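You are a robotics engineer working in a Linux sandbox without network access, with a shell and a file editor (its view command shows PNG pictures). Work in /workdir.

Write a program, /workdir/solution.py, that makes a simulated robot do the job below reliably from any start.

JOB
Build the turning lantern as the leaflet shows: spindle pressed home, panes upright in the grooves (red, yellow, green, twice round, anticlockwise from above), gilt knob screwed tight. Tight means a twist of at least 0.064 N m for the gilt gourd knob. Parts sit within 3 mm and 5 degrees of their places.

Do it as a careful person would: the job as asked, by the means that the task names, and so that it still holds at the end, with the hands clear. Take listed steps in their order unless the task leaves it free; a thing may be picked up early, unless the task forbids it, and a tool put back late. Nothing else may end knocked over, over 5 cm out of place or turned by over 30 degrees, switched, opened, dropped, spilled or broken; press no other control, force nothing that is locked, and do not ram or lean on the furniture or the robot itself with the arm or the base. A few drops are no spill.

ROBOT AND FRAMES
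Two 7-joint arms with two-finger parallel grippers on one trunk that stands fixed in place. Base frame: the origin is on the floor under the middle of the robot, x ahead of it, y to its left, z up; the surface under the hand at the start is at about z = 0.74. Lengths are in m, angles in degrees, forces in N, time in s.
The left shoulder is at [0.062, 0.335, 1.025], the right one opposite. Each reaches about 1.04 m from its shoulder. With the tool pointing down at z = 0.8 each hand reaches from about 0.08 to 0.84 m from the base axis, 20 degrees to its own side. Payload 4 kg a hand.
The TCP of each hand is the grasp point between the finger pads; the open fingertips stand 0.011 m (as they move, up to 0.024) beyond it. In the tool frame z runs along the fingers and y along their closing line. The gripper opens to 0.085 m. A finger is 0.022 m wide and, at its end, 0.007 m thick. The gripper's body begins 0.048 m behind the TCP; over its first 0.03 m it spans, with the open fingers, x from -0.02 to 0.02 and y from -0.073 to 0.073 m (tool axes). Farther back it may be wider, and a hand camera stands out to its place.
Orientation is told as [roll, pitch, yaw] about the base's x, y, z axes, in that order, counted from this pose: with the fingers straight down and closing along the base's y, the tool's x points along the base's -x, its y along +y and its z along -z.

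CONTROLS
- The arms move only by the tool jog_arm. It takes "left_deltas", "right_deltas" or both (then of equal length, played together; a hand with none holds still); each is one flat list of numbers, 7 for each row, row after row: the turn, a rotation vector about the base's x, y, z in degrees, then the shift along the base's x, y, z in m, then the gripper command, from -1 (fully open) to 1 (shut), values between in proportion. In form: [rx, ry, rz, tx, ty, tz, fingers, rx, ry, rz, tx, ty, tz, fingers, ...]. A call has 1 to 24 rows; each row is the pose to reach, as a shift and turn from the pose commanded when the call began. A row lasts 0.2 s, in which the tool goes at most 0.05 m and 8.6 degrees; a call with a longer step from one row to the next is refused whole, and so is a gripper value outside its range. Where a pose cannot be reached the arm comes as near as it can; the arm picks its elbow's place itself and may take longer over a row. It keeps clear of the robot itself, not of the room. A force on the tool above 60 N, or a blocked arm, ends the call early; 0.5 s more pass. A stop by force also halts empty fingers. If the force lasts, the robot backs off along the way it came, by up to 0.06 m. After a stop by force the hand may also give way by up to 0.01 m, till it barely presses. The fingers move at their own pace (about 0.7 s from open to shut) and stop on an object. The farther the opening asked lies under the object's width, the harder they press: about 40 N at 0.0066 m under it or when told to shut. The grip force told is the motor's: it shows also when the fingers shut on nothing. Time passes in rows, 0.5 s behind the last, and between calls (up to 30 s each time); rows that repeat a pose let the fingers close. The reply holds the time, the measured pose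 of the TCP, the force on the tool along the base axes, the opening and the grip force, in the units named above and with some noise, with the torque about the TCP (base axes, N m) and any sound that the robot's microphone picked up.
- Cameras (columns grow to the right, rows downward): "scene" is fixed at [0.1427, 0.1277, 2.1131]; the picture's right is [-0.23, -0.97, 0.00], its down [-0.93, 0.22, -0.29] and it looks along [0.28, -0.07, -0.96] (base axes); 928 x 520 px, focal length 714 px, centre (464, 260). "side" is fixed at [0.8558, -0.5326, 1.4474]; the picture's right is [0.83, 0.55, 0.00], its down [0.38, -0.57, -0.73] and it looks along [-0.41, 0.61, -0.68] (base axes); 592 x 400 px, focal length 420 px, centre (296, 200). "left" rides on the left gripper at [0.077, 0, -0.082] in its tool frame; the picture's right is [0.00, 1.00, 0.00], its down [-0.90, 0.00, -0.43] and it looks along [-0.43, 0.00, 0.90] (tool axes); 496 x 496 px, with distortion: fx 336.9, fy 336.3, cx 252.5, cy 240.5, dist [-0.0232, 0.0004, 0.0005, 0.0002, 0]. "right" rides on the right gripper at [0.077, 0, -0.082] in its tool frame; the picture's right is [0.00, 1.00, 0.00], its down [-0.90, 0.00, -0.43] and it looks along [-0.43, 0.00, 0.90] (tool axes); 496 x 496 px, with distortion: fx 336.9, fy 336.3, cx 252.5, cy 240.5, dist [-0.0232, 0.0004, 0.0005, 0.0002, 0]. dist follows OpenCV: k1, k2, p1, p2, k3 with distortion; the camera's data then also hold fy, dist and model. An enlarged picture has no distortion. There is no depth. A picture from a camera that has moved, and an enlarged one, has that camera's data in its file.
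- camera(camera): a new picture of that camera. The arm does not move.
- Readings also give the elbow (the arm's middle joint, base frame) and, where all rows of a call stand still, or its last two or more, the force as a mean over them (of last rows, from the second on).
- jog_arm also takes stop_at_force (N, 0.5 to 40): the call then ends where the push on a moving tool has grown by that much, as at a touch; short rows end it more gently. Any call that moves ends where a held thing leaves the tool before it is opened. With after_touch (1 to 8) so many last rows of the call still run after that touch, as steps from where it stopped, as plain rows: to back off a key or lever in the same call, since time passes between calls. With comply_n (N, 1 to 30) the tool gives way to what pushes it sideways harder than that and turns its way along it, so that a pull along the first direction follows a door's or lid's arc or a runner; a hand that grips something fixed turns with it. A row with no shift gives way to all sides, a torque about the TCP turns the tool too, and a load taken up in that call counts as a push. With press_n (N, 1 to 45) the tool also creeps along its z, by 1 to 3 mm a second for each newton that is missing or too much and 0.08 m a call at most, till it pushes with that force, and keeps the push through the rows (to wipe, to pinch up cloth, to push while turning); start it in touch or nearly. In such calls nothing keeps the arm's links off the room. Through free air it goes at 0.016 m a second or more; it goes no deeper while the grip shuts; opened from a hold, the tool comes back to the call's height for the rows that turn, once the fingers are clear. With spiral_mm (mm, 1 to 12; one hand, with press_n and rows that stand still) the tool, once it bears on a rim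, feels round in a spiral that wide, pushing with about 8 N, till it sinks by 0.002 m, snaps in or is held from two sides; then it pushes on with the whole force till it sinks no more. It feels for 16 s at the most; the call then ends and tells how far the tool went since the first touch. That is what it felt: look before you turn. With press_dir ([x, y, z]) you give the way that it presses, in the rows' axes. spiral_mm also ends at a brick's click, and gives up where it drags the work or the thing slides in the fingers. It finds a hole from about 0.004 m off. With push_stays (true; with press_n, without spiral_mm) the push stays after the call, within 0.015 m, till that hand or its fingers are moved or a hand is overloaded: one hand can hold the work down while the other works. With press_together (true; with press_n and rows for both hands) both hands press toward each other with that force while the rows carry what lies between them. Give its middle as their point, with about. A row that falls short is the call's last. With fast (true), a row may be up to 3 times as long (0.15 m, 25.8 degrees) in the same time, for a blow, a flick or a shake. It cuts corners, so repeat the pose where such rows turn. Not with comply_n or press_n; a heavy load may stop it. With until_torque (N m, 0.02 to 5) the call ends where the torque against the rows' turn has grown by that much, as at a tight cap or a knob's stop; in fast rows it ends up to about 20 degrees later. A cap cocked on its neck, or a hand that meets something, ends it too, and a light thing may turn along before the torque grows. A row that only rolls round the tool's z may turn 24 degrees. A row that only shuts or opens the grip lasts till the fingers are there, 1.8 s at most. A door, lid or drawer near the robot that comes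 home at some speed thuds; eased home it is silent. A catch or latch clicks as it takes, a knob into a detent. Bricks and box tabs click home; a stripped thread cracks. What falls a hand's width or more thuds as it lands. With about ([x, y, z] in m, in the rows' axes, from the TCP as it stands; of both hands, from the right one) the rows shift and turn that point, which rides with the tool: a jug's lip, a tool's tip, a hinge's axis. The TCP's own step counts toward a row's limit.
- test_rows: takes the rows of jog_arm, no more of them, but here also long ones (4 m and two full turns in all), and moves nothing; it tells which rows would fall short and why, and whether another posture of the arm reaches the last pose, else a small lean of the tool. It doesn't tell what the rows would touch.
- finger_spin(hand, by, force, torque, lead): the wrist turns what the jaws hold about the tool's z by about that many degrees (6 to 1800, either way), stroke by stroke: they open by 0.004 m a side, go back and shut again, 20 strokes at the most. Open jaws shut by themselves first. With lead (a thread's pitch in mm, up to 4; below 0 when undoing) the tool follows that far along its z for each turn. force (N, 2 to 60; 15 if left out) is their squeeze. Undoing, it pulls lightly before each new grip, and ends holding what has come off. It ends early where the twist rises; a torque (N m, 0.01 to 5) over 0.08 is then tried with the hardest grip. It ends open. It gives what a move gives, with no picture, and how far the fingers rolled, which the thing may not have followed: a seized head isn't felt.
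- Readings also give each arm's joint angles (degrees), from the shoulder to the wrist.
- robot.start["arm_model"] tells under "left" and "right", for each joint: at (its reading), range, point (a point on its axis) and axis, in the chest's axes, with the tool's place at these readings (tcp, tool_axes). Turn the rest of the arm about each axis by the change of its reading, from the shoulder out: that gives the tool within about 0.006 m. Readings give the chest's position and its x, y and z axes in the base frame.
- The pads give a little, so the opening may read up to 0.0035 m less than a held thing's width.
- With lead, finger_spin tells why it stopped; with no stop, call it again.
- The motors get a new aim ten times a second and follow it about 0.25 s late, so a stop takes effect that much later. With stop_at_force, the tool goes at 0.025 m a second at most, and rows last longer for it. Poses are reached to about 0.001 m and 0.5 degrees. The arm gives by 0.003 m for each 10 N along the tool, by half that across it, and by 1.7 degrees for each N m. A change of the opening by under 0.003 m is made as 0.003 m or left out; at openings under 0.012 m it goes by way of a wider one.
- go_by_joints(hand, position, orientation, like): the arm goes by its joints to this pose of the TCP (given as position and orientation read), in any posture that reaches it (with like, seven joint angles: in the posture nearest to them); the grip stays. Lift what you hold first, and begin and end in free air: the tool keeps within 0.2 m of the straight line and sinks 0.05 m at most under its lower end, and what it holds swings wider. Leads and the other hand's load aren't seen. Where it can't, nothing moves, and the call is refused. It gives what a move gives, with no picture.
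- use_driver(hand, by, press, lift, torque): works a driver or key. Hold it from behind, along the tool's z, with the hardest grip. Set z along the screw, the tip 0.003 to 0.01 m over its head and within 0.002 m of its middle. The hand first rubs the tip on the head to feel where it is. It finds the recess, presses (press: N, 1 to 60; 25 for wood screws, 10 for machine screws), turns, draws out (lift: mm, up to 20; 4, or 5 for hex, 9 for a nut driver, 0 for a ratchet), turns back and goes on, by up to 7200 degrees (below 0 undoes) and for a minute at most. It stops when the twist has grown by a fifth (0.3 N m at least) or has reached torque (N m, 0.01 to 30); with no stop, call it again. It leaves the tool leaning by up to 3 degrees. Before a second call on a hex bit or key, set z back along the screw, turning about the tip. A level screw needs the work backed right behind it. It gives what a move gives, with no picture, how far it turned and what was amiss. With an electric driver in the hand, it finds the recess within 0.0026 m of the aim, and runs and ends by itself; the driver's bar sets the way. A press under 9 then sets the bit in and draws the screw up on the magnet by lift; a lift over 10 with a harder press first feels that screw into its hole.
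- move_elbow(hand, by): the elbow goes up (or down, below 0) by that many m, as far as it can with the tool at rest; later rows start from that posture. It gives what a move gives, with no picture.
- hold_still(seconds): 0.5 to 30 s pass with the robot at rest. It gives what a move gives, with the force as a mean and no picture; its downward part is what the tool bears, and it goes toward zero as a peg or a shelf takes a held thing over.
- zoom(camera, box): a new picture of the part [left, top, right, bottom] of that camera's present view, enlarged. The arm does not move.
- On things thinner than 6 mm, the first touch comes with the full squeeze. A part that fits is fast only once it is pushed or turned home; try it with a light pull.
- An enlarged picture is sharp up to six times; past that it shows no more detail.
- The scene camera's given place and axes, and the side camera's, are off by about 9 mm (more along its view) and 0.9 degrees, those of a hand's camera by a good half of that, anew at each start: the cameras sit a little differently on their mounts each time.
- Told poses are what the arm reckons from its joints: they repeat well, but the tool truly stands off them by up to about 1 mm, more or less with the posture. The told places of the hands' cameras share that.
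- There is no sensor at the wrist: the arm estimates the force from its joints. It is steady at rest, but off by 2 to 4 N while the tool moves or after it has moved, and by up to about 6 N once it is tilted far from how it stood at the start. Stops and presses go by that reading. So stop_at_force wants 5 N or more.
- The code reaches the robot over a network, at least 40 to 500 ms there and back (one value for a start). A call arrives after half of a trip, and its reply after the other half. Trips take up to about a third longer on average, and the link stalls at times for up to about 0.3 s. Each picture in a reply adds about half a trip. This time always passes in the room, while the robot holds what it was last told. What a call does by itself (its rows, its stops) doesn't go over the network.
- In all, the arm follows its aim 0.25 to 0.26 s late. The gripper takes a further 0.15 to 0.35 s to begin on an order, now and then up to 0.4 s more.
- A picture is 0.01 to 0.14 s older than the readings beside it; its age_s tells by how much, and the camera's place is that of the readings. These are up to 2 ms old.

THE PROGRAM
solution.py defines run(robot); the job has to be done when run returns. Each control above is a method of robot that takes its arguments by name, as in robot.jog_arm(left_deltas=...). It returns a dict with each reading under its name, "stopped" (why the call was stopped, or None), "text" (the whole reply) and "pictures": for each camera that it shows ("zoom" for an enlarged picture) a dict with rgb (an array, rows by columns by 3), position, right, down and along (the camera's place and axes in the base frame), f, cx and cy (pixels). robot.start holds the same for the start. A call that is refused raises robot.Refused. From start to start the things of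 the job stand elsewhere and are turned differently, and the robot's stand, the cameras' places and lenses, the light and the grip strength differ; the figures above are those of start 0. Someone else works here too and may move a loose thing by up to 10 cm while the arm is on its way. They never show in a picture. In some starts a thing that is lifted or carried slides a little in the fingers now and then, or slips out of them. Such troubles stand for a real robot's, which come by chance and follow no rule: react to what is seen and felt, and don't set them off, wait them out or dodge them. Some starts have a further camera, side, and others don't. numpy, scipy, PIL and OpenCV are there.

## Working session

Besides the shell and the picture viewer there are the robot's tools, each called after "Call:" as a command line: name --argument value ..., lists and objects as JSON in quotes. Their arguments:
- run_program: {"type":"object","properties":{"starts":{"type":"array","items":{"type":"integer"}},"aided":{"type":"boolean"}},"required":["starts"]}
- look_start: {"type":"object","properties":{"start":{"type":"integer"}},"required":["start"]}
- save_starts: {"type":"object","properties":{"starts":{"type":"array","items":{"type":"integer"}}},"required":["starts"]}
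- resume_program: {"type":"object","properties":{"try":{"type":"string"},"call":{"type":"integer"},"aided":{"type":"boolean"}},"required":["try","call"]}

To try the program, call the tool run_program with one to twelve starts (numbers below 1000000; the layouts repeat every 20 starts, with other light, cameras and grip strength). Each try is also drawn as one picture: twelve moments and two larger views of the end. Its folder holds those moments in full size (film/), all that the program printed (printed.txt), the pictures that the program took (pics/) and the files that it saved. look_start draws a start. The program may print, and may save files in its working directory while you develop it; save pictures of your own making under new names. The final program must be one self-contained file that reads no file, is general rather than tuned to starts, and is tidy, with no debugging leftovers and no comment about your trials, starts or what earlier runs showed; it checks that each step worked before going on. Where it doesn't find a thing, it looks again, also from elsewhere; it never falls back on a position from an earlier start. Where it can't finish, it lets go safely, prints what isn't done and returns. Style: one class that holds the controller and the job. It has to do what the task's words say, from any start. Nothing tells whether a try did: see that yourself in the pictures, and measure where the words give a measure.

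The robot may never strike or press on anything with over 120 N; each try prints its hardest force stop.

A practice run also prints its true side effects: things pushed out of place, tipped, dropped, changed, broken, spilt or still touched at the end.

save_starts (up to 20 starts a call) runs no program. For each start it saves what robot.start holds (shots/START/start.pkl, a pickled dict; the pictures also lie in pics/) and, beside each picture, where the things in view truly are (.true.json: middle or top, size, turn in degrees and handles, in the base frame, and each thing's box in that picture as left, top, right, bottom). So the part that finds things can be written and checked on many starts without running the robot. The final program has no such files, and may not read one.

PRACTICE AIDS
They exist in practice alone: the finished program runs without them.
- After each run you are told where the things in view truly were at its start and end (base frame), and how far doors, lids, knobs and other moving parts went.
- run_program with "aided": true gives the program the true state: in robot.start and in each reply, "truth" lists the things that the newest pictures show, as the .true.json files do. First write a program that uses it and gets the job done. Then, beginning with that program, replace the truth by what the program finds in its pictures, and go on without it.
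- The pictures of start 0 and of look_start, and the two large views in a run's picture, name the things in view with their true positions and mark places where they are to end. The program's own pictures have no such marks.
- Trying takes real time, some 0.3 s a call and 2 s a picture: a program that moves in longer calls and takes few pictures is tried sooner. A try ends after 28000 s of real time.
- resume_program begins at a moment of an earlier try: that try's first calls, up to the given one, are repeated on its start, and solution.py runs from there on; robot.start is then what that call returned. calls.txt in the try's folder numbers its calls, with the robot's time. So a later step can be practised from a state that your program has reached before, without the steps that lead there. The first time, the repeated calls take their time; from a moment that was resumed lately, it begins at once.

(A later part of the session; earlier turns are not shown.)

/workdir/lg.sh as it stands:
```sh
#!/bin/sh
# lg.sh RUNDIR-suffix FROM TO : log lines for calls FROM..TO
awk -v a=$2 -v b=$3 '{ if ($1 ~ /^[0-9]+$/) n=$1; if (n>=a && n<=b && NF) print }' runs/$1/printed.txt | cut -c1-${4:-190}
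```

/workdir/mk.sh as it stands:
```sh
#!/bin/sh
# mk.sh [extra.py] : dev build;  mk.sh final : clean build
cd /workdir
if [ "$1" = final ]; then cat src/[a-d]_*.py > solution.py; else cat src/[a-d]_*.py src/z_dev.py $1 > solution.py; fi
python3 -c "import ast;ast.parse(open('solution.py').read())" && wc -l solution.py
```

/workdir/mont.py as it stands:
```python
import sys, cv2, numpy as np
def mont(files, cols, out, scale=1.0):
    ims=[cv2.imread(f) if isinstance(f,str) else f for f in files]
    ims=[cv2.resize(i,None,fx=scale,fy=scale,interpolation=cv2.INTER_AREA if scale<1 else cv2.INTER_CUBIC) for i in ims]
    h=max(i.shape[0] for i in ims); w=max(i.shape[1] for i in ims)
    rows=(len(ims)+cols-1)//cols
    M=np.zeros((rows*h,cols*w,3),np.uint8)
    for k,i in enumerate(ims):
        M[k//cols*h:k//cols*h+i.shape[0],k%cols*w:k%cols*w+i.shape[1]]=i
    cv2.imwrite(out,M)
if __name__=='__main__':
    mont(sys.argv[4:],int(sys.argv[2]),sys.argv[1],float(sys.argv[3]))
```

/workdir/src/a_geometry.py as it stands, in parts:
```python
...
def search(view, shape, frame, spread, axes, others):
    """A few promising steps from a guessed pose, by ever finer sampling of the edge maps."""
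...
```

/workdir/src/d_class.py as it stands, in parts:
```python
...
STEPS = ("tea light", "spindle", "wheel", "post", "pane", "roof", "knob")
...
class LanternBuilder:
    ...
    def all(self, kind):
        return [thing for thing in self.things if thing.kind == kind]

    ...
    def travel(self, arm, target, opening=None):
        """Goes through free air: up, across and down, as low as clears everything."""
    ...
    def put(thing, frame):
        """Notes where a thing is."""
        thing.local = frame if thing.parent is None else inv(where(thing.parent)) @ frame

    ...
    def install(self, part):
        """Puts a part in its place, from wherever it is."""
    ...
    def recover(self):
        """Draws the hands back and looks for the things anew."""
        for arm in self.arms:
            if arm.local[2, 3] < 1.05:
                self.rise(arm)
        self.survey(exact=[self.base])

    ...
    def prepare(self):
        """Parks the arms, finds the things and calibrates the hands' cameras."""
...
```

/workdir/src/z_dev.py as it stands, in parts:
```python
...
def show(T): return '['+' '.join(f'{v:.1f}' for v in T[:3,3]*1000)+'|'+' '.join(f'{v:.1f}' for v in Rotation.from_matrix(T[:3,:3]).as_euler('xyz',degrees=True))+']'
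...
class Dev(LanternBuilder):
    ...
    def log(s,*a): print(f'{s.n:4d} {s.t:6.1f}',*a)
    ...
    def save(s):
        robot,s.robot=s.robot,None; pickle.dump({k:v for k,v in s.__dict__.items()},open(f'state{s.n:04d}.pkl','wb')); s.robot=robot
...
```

View /workdir/runs/019_start24/film.png

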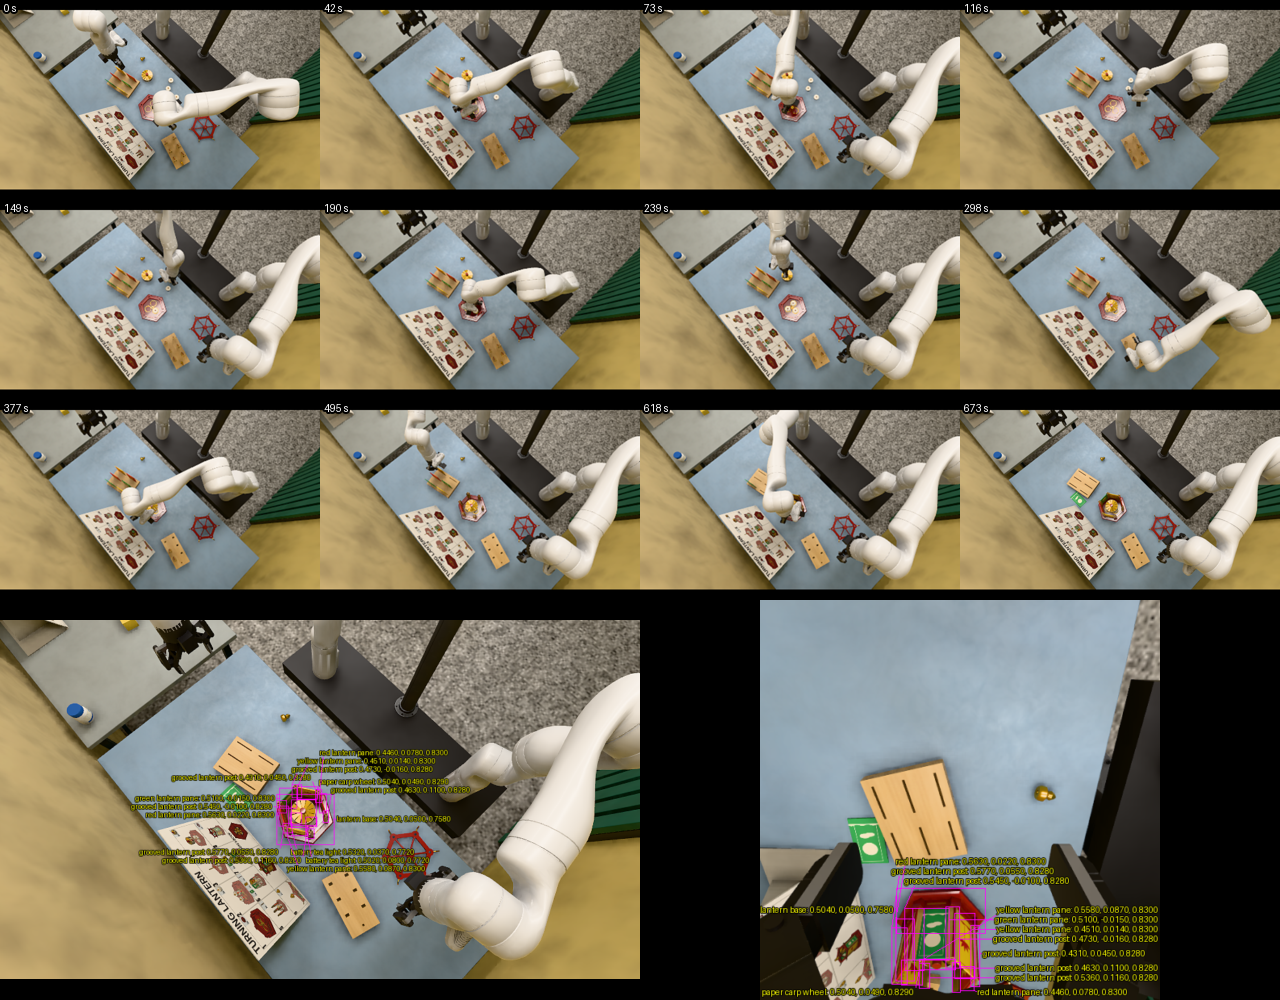

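```bash
cd /workdir && for s in 21 22 23 24 25 26; do echo "== $s"; grep -a HELD runs/019_start$s/printed.txt | python3 -c "
import sys,re
for l in sys.stdin:
    m=re.search(r'step \[(.*)\] sup (\S+)',l); v=[float(x) for x in m.group(1).split(',')]
    if max(abs(v[0])/1.8,abs(v[2])/2.0,abs(v[4])/2.0)>1: print(l.strip()[:150])
"; done; grep -a SURVEY runs/019_start2[13]/printed.txt | sed 's/.*start\(..\).printed.txt: *\([0-9]*\).*knob/\1 \2 knob/'; ./lg.sh 019_start21 356 366 170
```

```text
== 21
295  596.3   fit#121 pane HELD [-3.3 0.2 -118.5|-0.0 0.8 -0.2] step [-1.9, 0.3, -12.5, -0.0, 0.8, -0.2] sup 0.71 n921 t0.4
375  741.6   fit#165 knob HELD [-1.1 0.3 -24.5|-1.2 -0.1 -120.0] step [-0.9, 0.2, 2.2, 0.5, 1.1, 0.0] sup 0.63 n816 t0.4
== 22
254  511.9   fit#101 pane HELD [0.6 0.2 -108.1|-0.1 -0.3 179.9] step [1.1, -0.1, -2.1, 0.1, 0.3, -0.1] sup 0.79 n915 t0.4
287  575.6   fit#115 pane HELD [-1.3 0.2 -103.4|-0.0 -1.4 -0.0] step [-3.6, 0.3, 2.6, -0.0, -1.4, -0.0] sup 0.66 n933 t0.4
== 23
232  482.3   fit#96 pane HELD [-1.3 0.4 -99.7|-0.1 -1.1 -0.3] step [-3.0, 0.6, 6.3, -0.1, -1.1, -0.3] sup 0.75 n1000 t0.4
265  543.6   fit#110 pane HELD [2.1 -0.3 -108.2|-0.1 -1.8 -0.8] step [-0.9, -0.1, -2.3, -0.1, -1.8, -0.8] sup 0.72 n928 t0.4
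282  578.5   fit#117 pane HELD [4.5 -0.2 -101.5|-0.3 -3.7 -0.3] step [-1.5, 0.3, 4.3, -0.3, -3.6, -0.3] sup 0.64 n1000 t0.4
298  608.4   fit#124 pane HELD [-1.9 0.3 -99.9|0.1 1.0 179.9] step [-3.6, 0.6, 6.1, -0.1, -1.0, -0.1] sup 0.75 n1000 t0.4
== 24
121  281.5   fit#55 post HELD [-0.3 2.4 -123.4|-0.3 0.0 90.1] step [-0.8, 0.4, 2.8, -0.0, -0.3, 0.1] sup 0.76 n993 t0.3
149  338.5   fit#65 post HELD [-0.3 2.4 -123.6|-0.1 0.0 90.0] step [-0.5, 0.4, 2.6, -0.0, -0.1, -0.0] sup 0.76 n991 t0.4
265  578.0   fit#110 pane HELD [0.2 -0.1 -110.5|0.2 -0.1 -0.0] step [0.0, -0.5, -4.5, 0.2, -0.1, -0.0] sup 0.81 n932 t0.4
== 25
115  257.5   fit#52 spindle HELD [0.1 -0.6 -55.9|1.4 0.2 90.0] step [1.1, -0.5, -2.1, -0.2, 1.4, 0.0] sup 0.54 n331 t0.2
192  396.7   fit#79 post HELD [0.1 2.1 -124.0|0.6 -0.1 90.0] step [1.3, -0.1, 2.1, 0.1, 0.6, 0.0] sup 0.81 n988 t0.3
192  396.7   fit#80 post HELD [1.9 1.9 -122.5|-0.8 -0.0 89.3] step [0.4, -0.2, 3.7, 0.0, -0.8, -0.7] sup 0.65 n962 t0.3
== 26
21 7 knob [556.0 -212.0 740.0|0.0 0.0 0.0];
21 35 knob [544.0 -218.0 740.0|0.0 0.0 0.0];
21 364 knob [553.0 -239.0 740.0|0.0 0.0 0.0];
23 7 knob [754.0 -296.0 740.0|0.0 0.0 0.0];
23 35 knob [748.0 -296.0 740.0|0.0 0.0 0.0];
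23 379 knob [946.0 202.0 740.0|0.0 0.0 0.0];
23 406 knob [499.0 178.0 740.0|0.0 0.0 0.0];
23 433 knob [502.0 178.0 740.0|0.0 0.0 0.0];
 356  713.6   jog r 4  [515.3 -299.0 813.0|0.0 0.1 104.9] w44.8 F [0.9, 0.3, 0.4] j3 8 j7 -72 
 357  713.6   fit#151 knob [512.4 -296.3 740.0|0.0 0.0 120.0] step [3.0, 0.7, 0.0, 0.0, 0.0, 0.0] sup 0.02 n468 t0.3
 358  713.6   fit#152 knob [614.5 -350.6 754.5|119.0 90.0 0.0] step [4.2, 2.2, 0.0, 0.0, 0.0, -11.0] sup 0.19 n142 t0.2
 358  713.6   fit#153 knob [620.9 -306.8 754.5|-110.2 90.0 0.0] step [-0.4, -2.4, 0.0, 0.0, 0.0, 14.2] sup 0.31 n95 t0.1
 358  713.6   fit#154 knob [510.8 -294.4 740.0|0.0 0.0 120.0] step [5.5, 1.1, 0.0, -0.0, -0.0, -0.0] sup 0.03 n179 t0.1
 358  713.6   fit#155 knob [611.4 -358.7 740.0|0.0 0.0 0.0] step [5.9, -4.1, 0.0, 0.0, 0.0, 0.0] sup 0.19 n121 t0.1
 358  713.6   fit#156 knob [620.3 -277.1 740.0|0.0 0.0 0.0] step [5.8, -8.0, -0.0, 0.0, -0.0, 0.0] sup 0.22 n64 t0.0
TROUBLE the knob is not where it was seen
 359  716.6   jog r 2  [514.7 -298.7 858.4|-0.0 0.2 104.9] w44.8 F [0.5, 0.0, -0.9] j3 9 j7 -73 
 360  717.9   jog l 3  [460.4 400.5 1099.9|0.0 -0.1 -90.0] w85.3 F [0.8, 0.7, -1.0] j3 23 j7 -74 
 361  720.1   jog r 8  [459.6 -400.7 1100.1|0.0 -0.2 90.5] w84.8 F [1.4, 0.7, 1.2] j3 17 j7 -75 
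 364  720.1 SURVEY leaflet [845.0 60.0 740.0|0.0 0.0 6.0]; base [548.9 -23.0 740.0|0.0 0.0 96.3]; post rack [685.0 230.0 740.0|0.0 0.0 10.0]; pane rack [680.0 -300.0 740.
 364  720.1 INSTALL knob
 365  727.5   jog r 9  [558.5 -247.1 899.6|0.1 0.1 119.5] w84.8 F [-0.9, 0.7, 2.1] j3 6 j7 -66 
 366  727.5   fit#157 knob [549.0 -233.1 754.5|52.2 90.0 0.0] step [6.3, -1.4, 0.0, 0.0, 0.0, -4.2] sup 0.20 n451 t0.3
 366  727.5   fit#158 knob [553.5 -238.4 740.0|0.0 0.0 0.0] step [0.5, 0.6, 0.0, 0.0, 0.0, 0.0] sup 0.69 n500 t0.2
 366  727.5   fit#159 knob [553.5 -238.4 740.0|0.0 0.0 0.0] step [0.0, 0.1, 0.0, 0.0, 0.0, 0.0] sup 0.69 n500 t0.2
```

View /workdir/runs/019_start23/film.png

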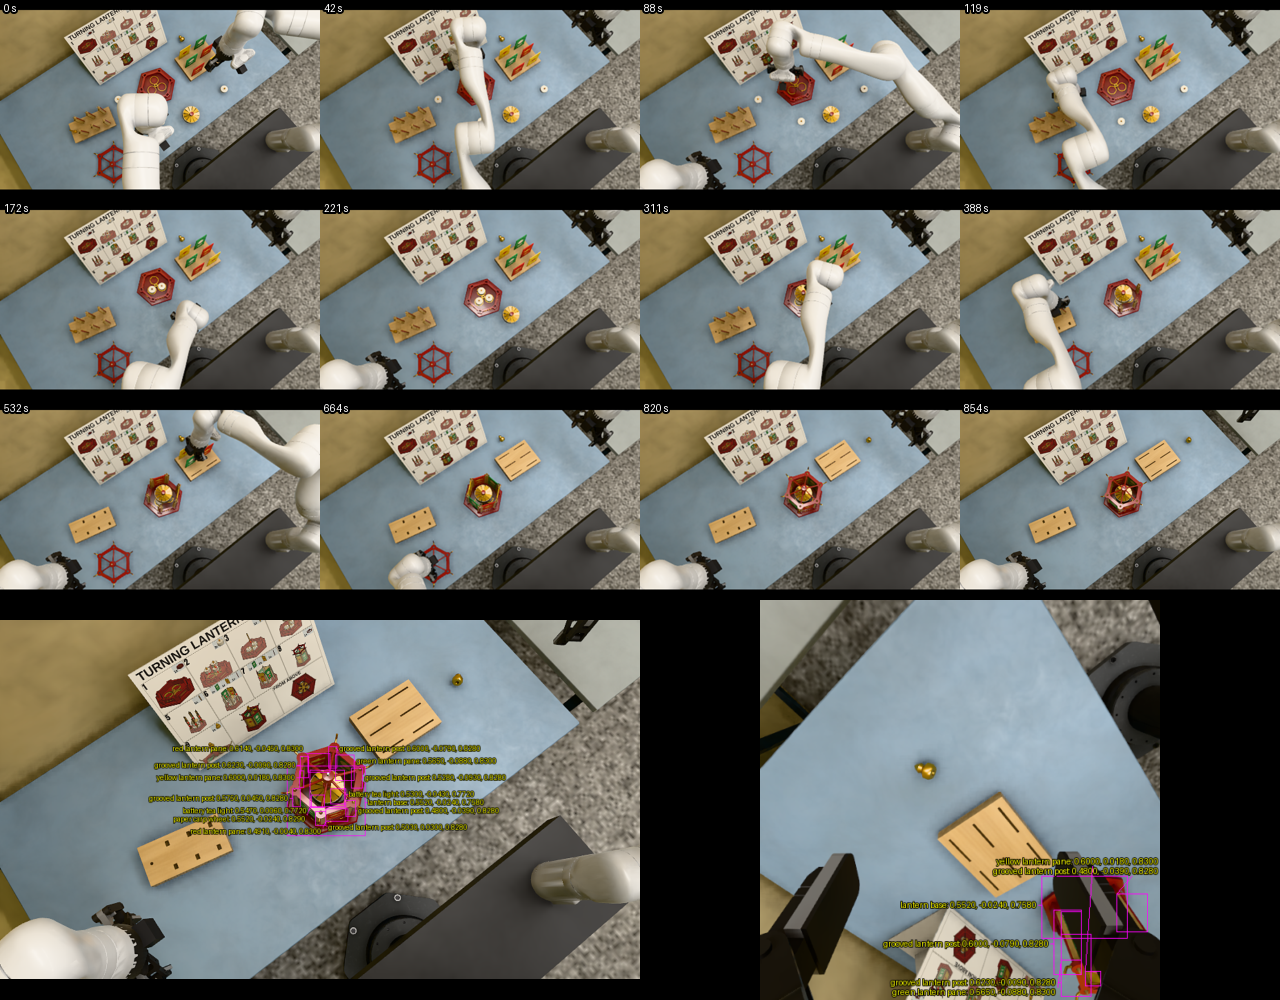

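```bash
cd /workdir && ./lg.sh 019_start23 345 357 170; ./lg.sh 019_start21 340 356 150 | grep -v "fit#.*knob.*sup 0.[0-3]"; ls runs/019_start23/pics | tail -30 | tr '\n' ' '
```

```text
 345  705.9   jog r 2  [736.9 -294.0 771.9|-0.3 15.1 -178.3] w27.9 F [1.6, -0.5, -0.8] [-1, 56, -8, 72, 10, 38, -8] 
 346  707.6   jog r 5  [737.5 -293.7 796.1|-0.3 15.1 -178.3] w27.9 F [1.0, -0.5, -1.6] [-1, 54, -8, 71, 10, 41, -8] 
 347  712.1   jog r 19  [614.7 -467.9 787.2|0.0 15.1 90.2] w27.9 F [1.6, 0.0, -0.8] [7, 51, 24, 82, -4, 46, -79] 
 348  714.6   jog r 9 {'stop_at_force': 7} [615.1 -467.4 772.4|-0.1 15.2 89.7] w27.9 F [1.5, -0.3, 1.3] [7, 53, 23, 82, -5, 45, -80] 
 349  716.1   jog r 2  [615.0 -467.2 771.6|0.4 14.9 89.8] w40.1 F [0.9, -0.7, -1.2] [7, 53, 23, 82, -5, 46, -79] 
 350  717.1   jog r 2  [615.4 -467.3 816.9|-0.0 14.9 89.8] w40.1 F [1.4, 0.3, -1.0] [7, 49, 24, 81, -4, 50, -79] 
 351  718.8   jog r 5  [614.3 -476.0 914.4|-0.1 0.2 89.9] w85.1 F [1.3, -0.3, -0.8] j3 17 j7 -66 
 352  718.8   fit#148 knob [615.9 -465.1 754.5|95.3 90.0 0.0] step [-1.0, 0.0, 0.0, 0.0, 0.0, -5.3] sup 0.11 n400 t0.3
 352  718.8   fit#149 knob [587.7 -480.7 754.5|55.7 90.0 0.0] step [-2.3, 0.1, 0.0, 0.0, 0.0, 4.3] sup 0.38 n406 t0.2
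 352  718.8   fit#150 knob [593.4 -494.3 740.0|0.0 0.0 0.0] step [-1.1, -4.8, 0.0, 0.0, 0.0, 0.0] sup 0.23 n472 t0.1
 353  718.8   fit#151 knob [615.1 -464.3 754.5|97.0 90.0 0.0] step [-1.8, -1.0, -0.0, -0.0, 0.0, -7.0] sup 0.18 n107 t0.2
 353  718.8   fit#152 knob [587.6 -480.2 754.5|56.2 90.0 0.0] step [-2.6, -0.5, -0.0, 0.0, -0.0, 3.8] sup 0.42 n109 t0.0
 353  718.8   fit#153 knob [658.6 -356.3 754.5|81.0 90.0 0.0] step [-1.1, -3.4, 0.0, 0.0, -0.0, 15.0] sup 0.33 n64 t0.0
 353  718.8   fit#154 knob [595.0 -490.4 740.0|0.0 0.0 0.0] step [-0.0, 0.1, 0.0, 0.0, -0.0, -0.0] sup 0.31 n125 t0.0
 353  718.8   fit#155 knob [662.5 -374.3 740.0|0.0 0.0 0.0] step [1.5, 5.2, 0.0, 0.0, -0.0, 0.0] sup 0.42 n75 t0.0
 354  723.6   jog r 9  [600.2 -499.4 804.3|0.0 -30.0 124.2] w44.5 F [1.9, 1.2, 0.5] [-25, 70, 2, 38, -16, 98, -28] 
 355  723.6   fit#156 knob [589.6 -481.6 754.5|61.7 90.0 0.0] step [2.2, 0.0, 0.0, 0.0, 0.0, -5.5] sup 0.34 n462 t0.3
 355  723.6   fit#157 knob [589.8 -481.5 754.5|62.3 90.0 0.0] step [-7.0, 1.0, 0.0, 0.0, 0.0, -14.3] sup 0.32 n464 t0.2
 355  723.6   fit#158 knob [584.9 -476.2 740.0|0.0 0.0 0.0] step [-0.1, 5.0, 0.0, -0.0, 0.0, -0.0] sup 0.18 n400 t0.1
 355  723.6   fit#159 knob [604.7 -499.8 740.0|0.0 0.0 0.0] step [-1.4, 5.4, 0.0, 0.0, 0.0, 0.0] sup 0.17 n482 t0.1
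 356  723.6   fit#160 knob [590.0 -481.9 754.5|63.7 90.0 0.0] step [2.6, -0.1, -0.0, -0.0, -0.0, -7.5] sup 0.39 n197 t0.2
 356  723.6   fit#161 knob [588.1 -483.4 754.5|48.1 90.0 0.0] step [-5.5, 1.2, 0.0, -0.0, 0.0, -0.1] sup 0.38 n199 t0.1
 356  723.6   fit#162 knob [575.6 -386.2 754.5|161.0 90.0 0.0] step [-3.8, -0.8, -0.0, -0.0, 0.0, -5.0] sup 0.16 n91 t0.0
 356  723.6   fit#163 knob [585.5 -476.9 740.0|0.0 0.0 0.0] step [-1.6, 3.8, -0.0, -0.0, -0.0, 0.0] sup 0.23 n174 t0.1
 356  723.6   fit#164 knob [604.8 -500.0 740.0|0.0 0.0 0.0] step [-0.3, 6.2, 0.0, 0.0, -0.0, -0.0] sup 0.20 n209 t0.1
TROUBLE the knob is not where it was seen
 357  727.3   jog r 2  [600.9 -499.5 849.7|0.2 -30.2 124.0] w44.5 F [2.0, -0.3, -0.5] [-25, 68, 2, 35, -17, 104, -30] 
 340  685.0   fit#142 roof [501.3 278.9 740.0|0.0 0.0 1.7] step [-0.4, 4.9, 0.0, 0.0, 0.0, -2.3] sup 0.68 n500 t0.3
 340  685.0   fit#143 roof [501.2 278.9 740.0|0.0 0.0 1.7] step [-0.8, -1.1, 0.0, 0.0, 0.0, 1.7] sup 0.66 n500 t0.2
 341  686.9   jog l 2  [502.2 278.4 823.8|-0.1 -0.1 -88.3] w42.8 F [-0.6, 1.3, -1.0] j3 14 j7 -86 
 342  689.2   jog l 8 {'stop_at_force': 9} [501.0 278.7 793.6|-0.1 -0.1 -88.3] w42.8 F [-0.2, 0.1, -0.8] j3 13 j7 -85 
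 343  690.8   jog l 2  [501.0 278.7 793.8|-0.1 -0.1 -88.3] w25.6 F [0.1, 0.1, -0.5] j3 13 j7 -85 
 344  692.4   jog l 5  [501.3 279.3 817.5|-0.1 -0.1 -88.3] w25.6 F [0.4, 0.8, -3.5] j3 14 j7 -86 
 345  696.3   jog l 16  [548.8 -23.7 969.8|0.2 0.0 -113.5] w25.6 F [-0.9, 0.5, -1.0] j3 9 j7 -98 
 346  696.3   fit#144 base [548.9 -23.0 740.0|0.0 0.0 96.3] step [-0.2, 0.3, -0.0, 0.0, -0.0, -0.0] sup 0.51 n500 t0.5
 347  696.3   fit#145 roof HELD [-0.4 -0.2 -53.0|-0.1 -0.0 89.9] step [-0.5, -0.2, 0.4, 0.0, -0.1, -0.1] sup 0.63 n1000 t0.8
 347  696.3   fit#146 roof HELD [-0.2 -0.2 -53.0|-0.2 -0.0 89.9] step [-0.4, -0.2, 0.3, 0.0, -0.2, -0.1] sup 0.63 n1000 t0.7
 348  699.8   jog l 2  [548.9 -23.3 958.7|-0.2 0.2 -113.5] w25.6 F [-1.0, 0.5, -0.8] j3 9 j7 -98 
 349  702.8   jog l 12 {'stop_at_force': 7} [549.4 -23.6 939.6|-0.1 0.1 -113.4] w25.6 F [0.1, 0.7, 2.6] j3 9 j7 -98 
 350  704.2   jog l 2  [549.1 -23.5 938.7|-0.1 0.1 -113.4] w37.7 F [0.9, 0.8, -0.4] j3 9 j7 -98 
 351  705.2   jog l 2  [548.6 -23.2 983.8|0.0 0.1 -113.4] w37.7 F [-2.2, 1.0, -1.5] j3 9 j7 -98 
 352  705.2   fit#147 roof [548.8 -22.6 886.5|-0.1 -0.1 -23.5] step [-0.3, 0.4, 0.5, -0.1, -0.1, -0.0] sup 0.66 n500 t0.4
 352  705.2 SEATED roof 0
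 352  705.2 INSTALL knob
 353  708.9   jog l 12  [459.8 399.9 1099.7|-0.1 0.1 -90.3] w85.3 F [-0.8, 1.9, -0.2] j3 23 j7 -74 
 354  711.2   jog r 8  [517.4 -309.3 899.7|0.3 0.1 104.9] w84.8 F [0.3, 0.9, 1.9] j3 9 j7 -72 
 355  711.2   fit#149 knob [514.5 -298.6 740.0|0.0 0.0 120.0] step [1.5, -0.3, 0.0, 0.0, 0.0, 0.0] sup 0.67 n500 t0.1
 355  711.2   fit#150 knob [514.5 -298.6 740.0|0.0 0.0 0.0] step [0.5, 0.9, 0.0, 0.0, 0.0, 0.0] sup 0.66 n500 t0.1
 356  713.6   jog r 4  [515.3 -299.0 813.0|0.0 0.1 104.9] w44.8 F [0.9, 0.3, 0.4] j3 8 j7 -72 
441_zoom.json 441_zoom.png 444_zoom.json 444_zoom.png 447_zoom.json 447_zoom.png 450_zoom.json 450_zoom.png 453_zoom.json 453_zoom.png 454_zoom.json 454_zoom.png 459_scene.json 459_scene.png 460_zoom.json 460_zoom.png 461_zoom.json 461_zoom.png 463_zoom.json 463_zoom.png 466_zoom.json 466_zoom.png 469_zoom.json 469_zoom.png 472_zoom.json 472_zoom.png 475_zoom.json 475_zoom.png 478_zoom.json 478_zoom.png 
```

```bash
cd /workdir && R=runs/019_start23; python3 mont.py /tmp/m.png 4 0.6 $R/fit149a.jpg $R/fit152a.jpg $R/fit156a.jpg $R/fit160a.jpg runs/019_start21/fit151a.jpg runs/019_start21/fit153a.jpg $R/fit144a.jpg $R/fit141a.jpg; ./lg.sh 019_start23 338 344 150
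```

```text
 338  693.0   fit#139 knob [735.1 -293.9 754.5|-0.9 90.0 0.0] step [-0.8, -0.5, 0.0, 0.0, 0.0, 0.9] sup 0.68 n424 t0.3
 338  693.0   fit#140 knob [743.7 -291.4 740.0|0.0 0.0 0.0] step [-4.3, 4.6, 0.0, 0.0, 0.0, 0.0] sup 0.23 n487 t0.1
 338  693.0   fit#141 knob [743.7 -291.4 740.0|0.0 0.0 0.0] step [-1.8, 1.1, 0.0, 0.0, 0.0, 0.0] sup 0.24 n487 t0.1
 339  695.3   jog r 3  [737.7 -303.2 914.7|-0.3 -0.2 105.1] w85.1 F [1.8, -0.7, -0.5] j3 7 j7 -74 
 340  695.3   fit#142 knob [735.2 -293.4 754.5|-0.8 90.0 0.0] step [0.2, 0.4, 0.0, 0.0, 0.0, -0.1] sup 0.69 n391 t0.3
 340  695.3   fit#143 knob [735.2 -293.4 754.5|-0.8 90.0 0.0] step [-1.2, -0.7, 0.0, 0.0, 0.0, 0.8] sup 0.69 n391 t0.2
 340  695.3   fit#144 knob [744.0 -291.1 740.0|0.0 0.0 0.0] step [-2.1, 2.2, 0.0, 0.0, 0.0, 0.0] sup 0.26 n473 t0.1
 341  699.6   jog r 13  [736.4 -293.8 804.7|0.4 15.2 -179.1] w44.5 F [2.1, -0.1, -0.5] [0, 53, -7, 71, 10, 41, -9] 
 342  699.6   fit#145 knob [735.9 -293.5 754.5|-1.2 90.0 0.0] step [0.6, -0.1, 0.0, 0.0, 0.0, 0.3] sup 0.54 n411 t0.3
 342  699.6   fit#146 knob [735.9 -293.8 754.5|-1.7 90.0 0.0] step [0.9, 0.1, 0.0, 0.0, 0.0, 1.7] sup 0.55 n410 t0.2
 342  699.6   fit#147 knob [744.3 -293.2 740.0|0.0 0.0 0.0] step [-1.9, -0.3, 0.0, 0.0, 0.0, 0.0] sup 0.23 n469 t0.1
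 343  701.7   jog r 2  [738.1 -293.6 797.7|0.1 14.8 -178.2] w44.5 F [2.6, -0.8, -0.2] [-1, 54, -8, 70, 10, 42, -8] 
 344  703.8   jog r 7 {'stop_at_force': 9} [736.8 -294.0 771.6|-0.3 15.1 -178.3] w44.5 F [1.7, -0.5, -1.0] [-1, 56, -8, 72, 10, 38, -8] 
```

View /tmp/m.png

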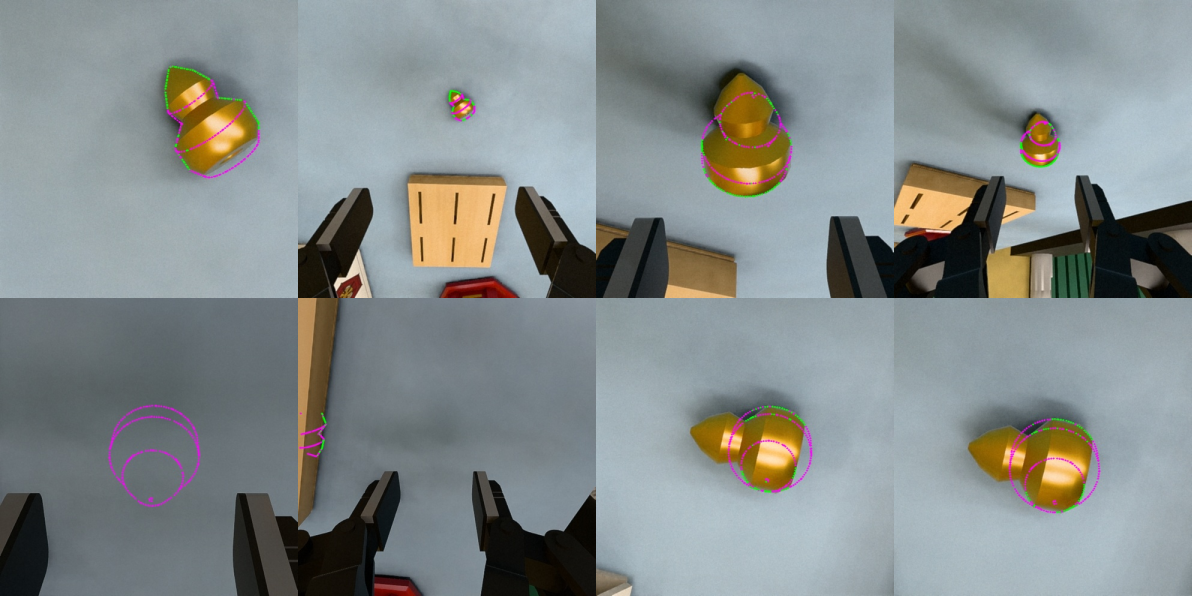

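```bash
cd /workdir && cat > x_skip.py <<'E'

def DEV_MAIN(b):
    b.prepare()
    for kind in STEPS:
        for part in b.all(kind):
            for attempt in range(3):
                try:
                    if part.seat is None:
                        b.install(part)
                except RuntimeError as trouble:
                    print("TROUBLE", trouble)
                    part.wrong=[]
                    if 'slipped' in str(trouble):
                        b.log('LOST', part.kind, show(part.lost_at), 'home', show(part.home.pose)); b.save()
                    b.recover()
                    if 'slipped' in str(trouble) and part.home.parent is not None:
                        if attempt>0: break
                        part.parent=part.home.parent; b.put(part,part.home.pose)
                    elif part.kind in('post','pane','spindle') and 'not where' in str(trouble):
                        part.parent=part.local=None
                        break
            if part.seat is None and kind in ('spindle',): return
        if kind=='post' and any(p.seat is None for p in b.all(kind)): return
        if kind=='roof' : pass
    for arm in b.arms:
        b.travel(arm, arm.park, 0.085)
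E
./mk.sh x_skip.py
```

```text
1582 solution.py
```

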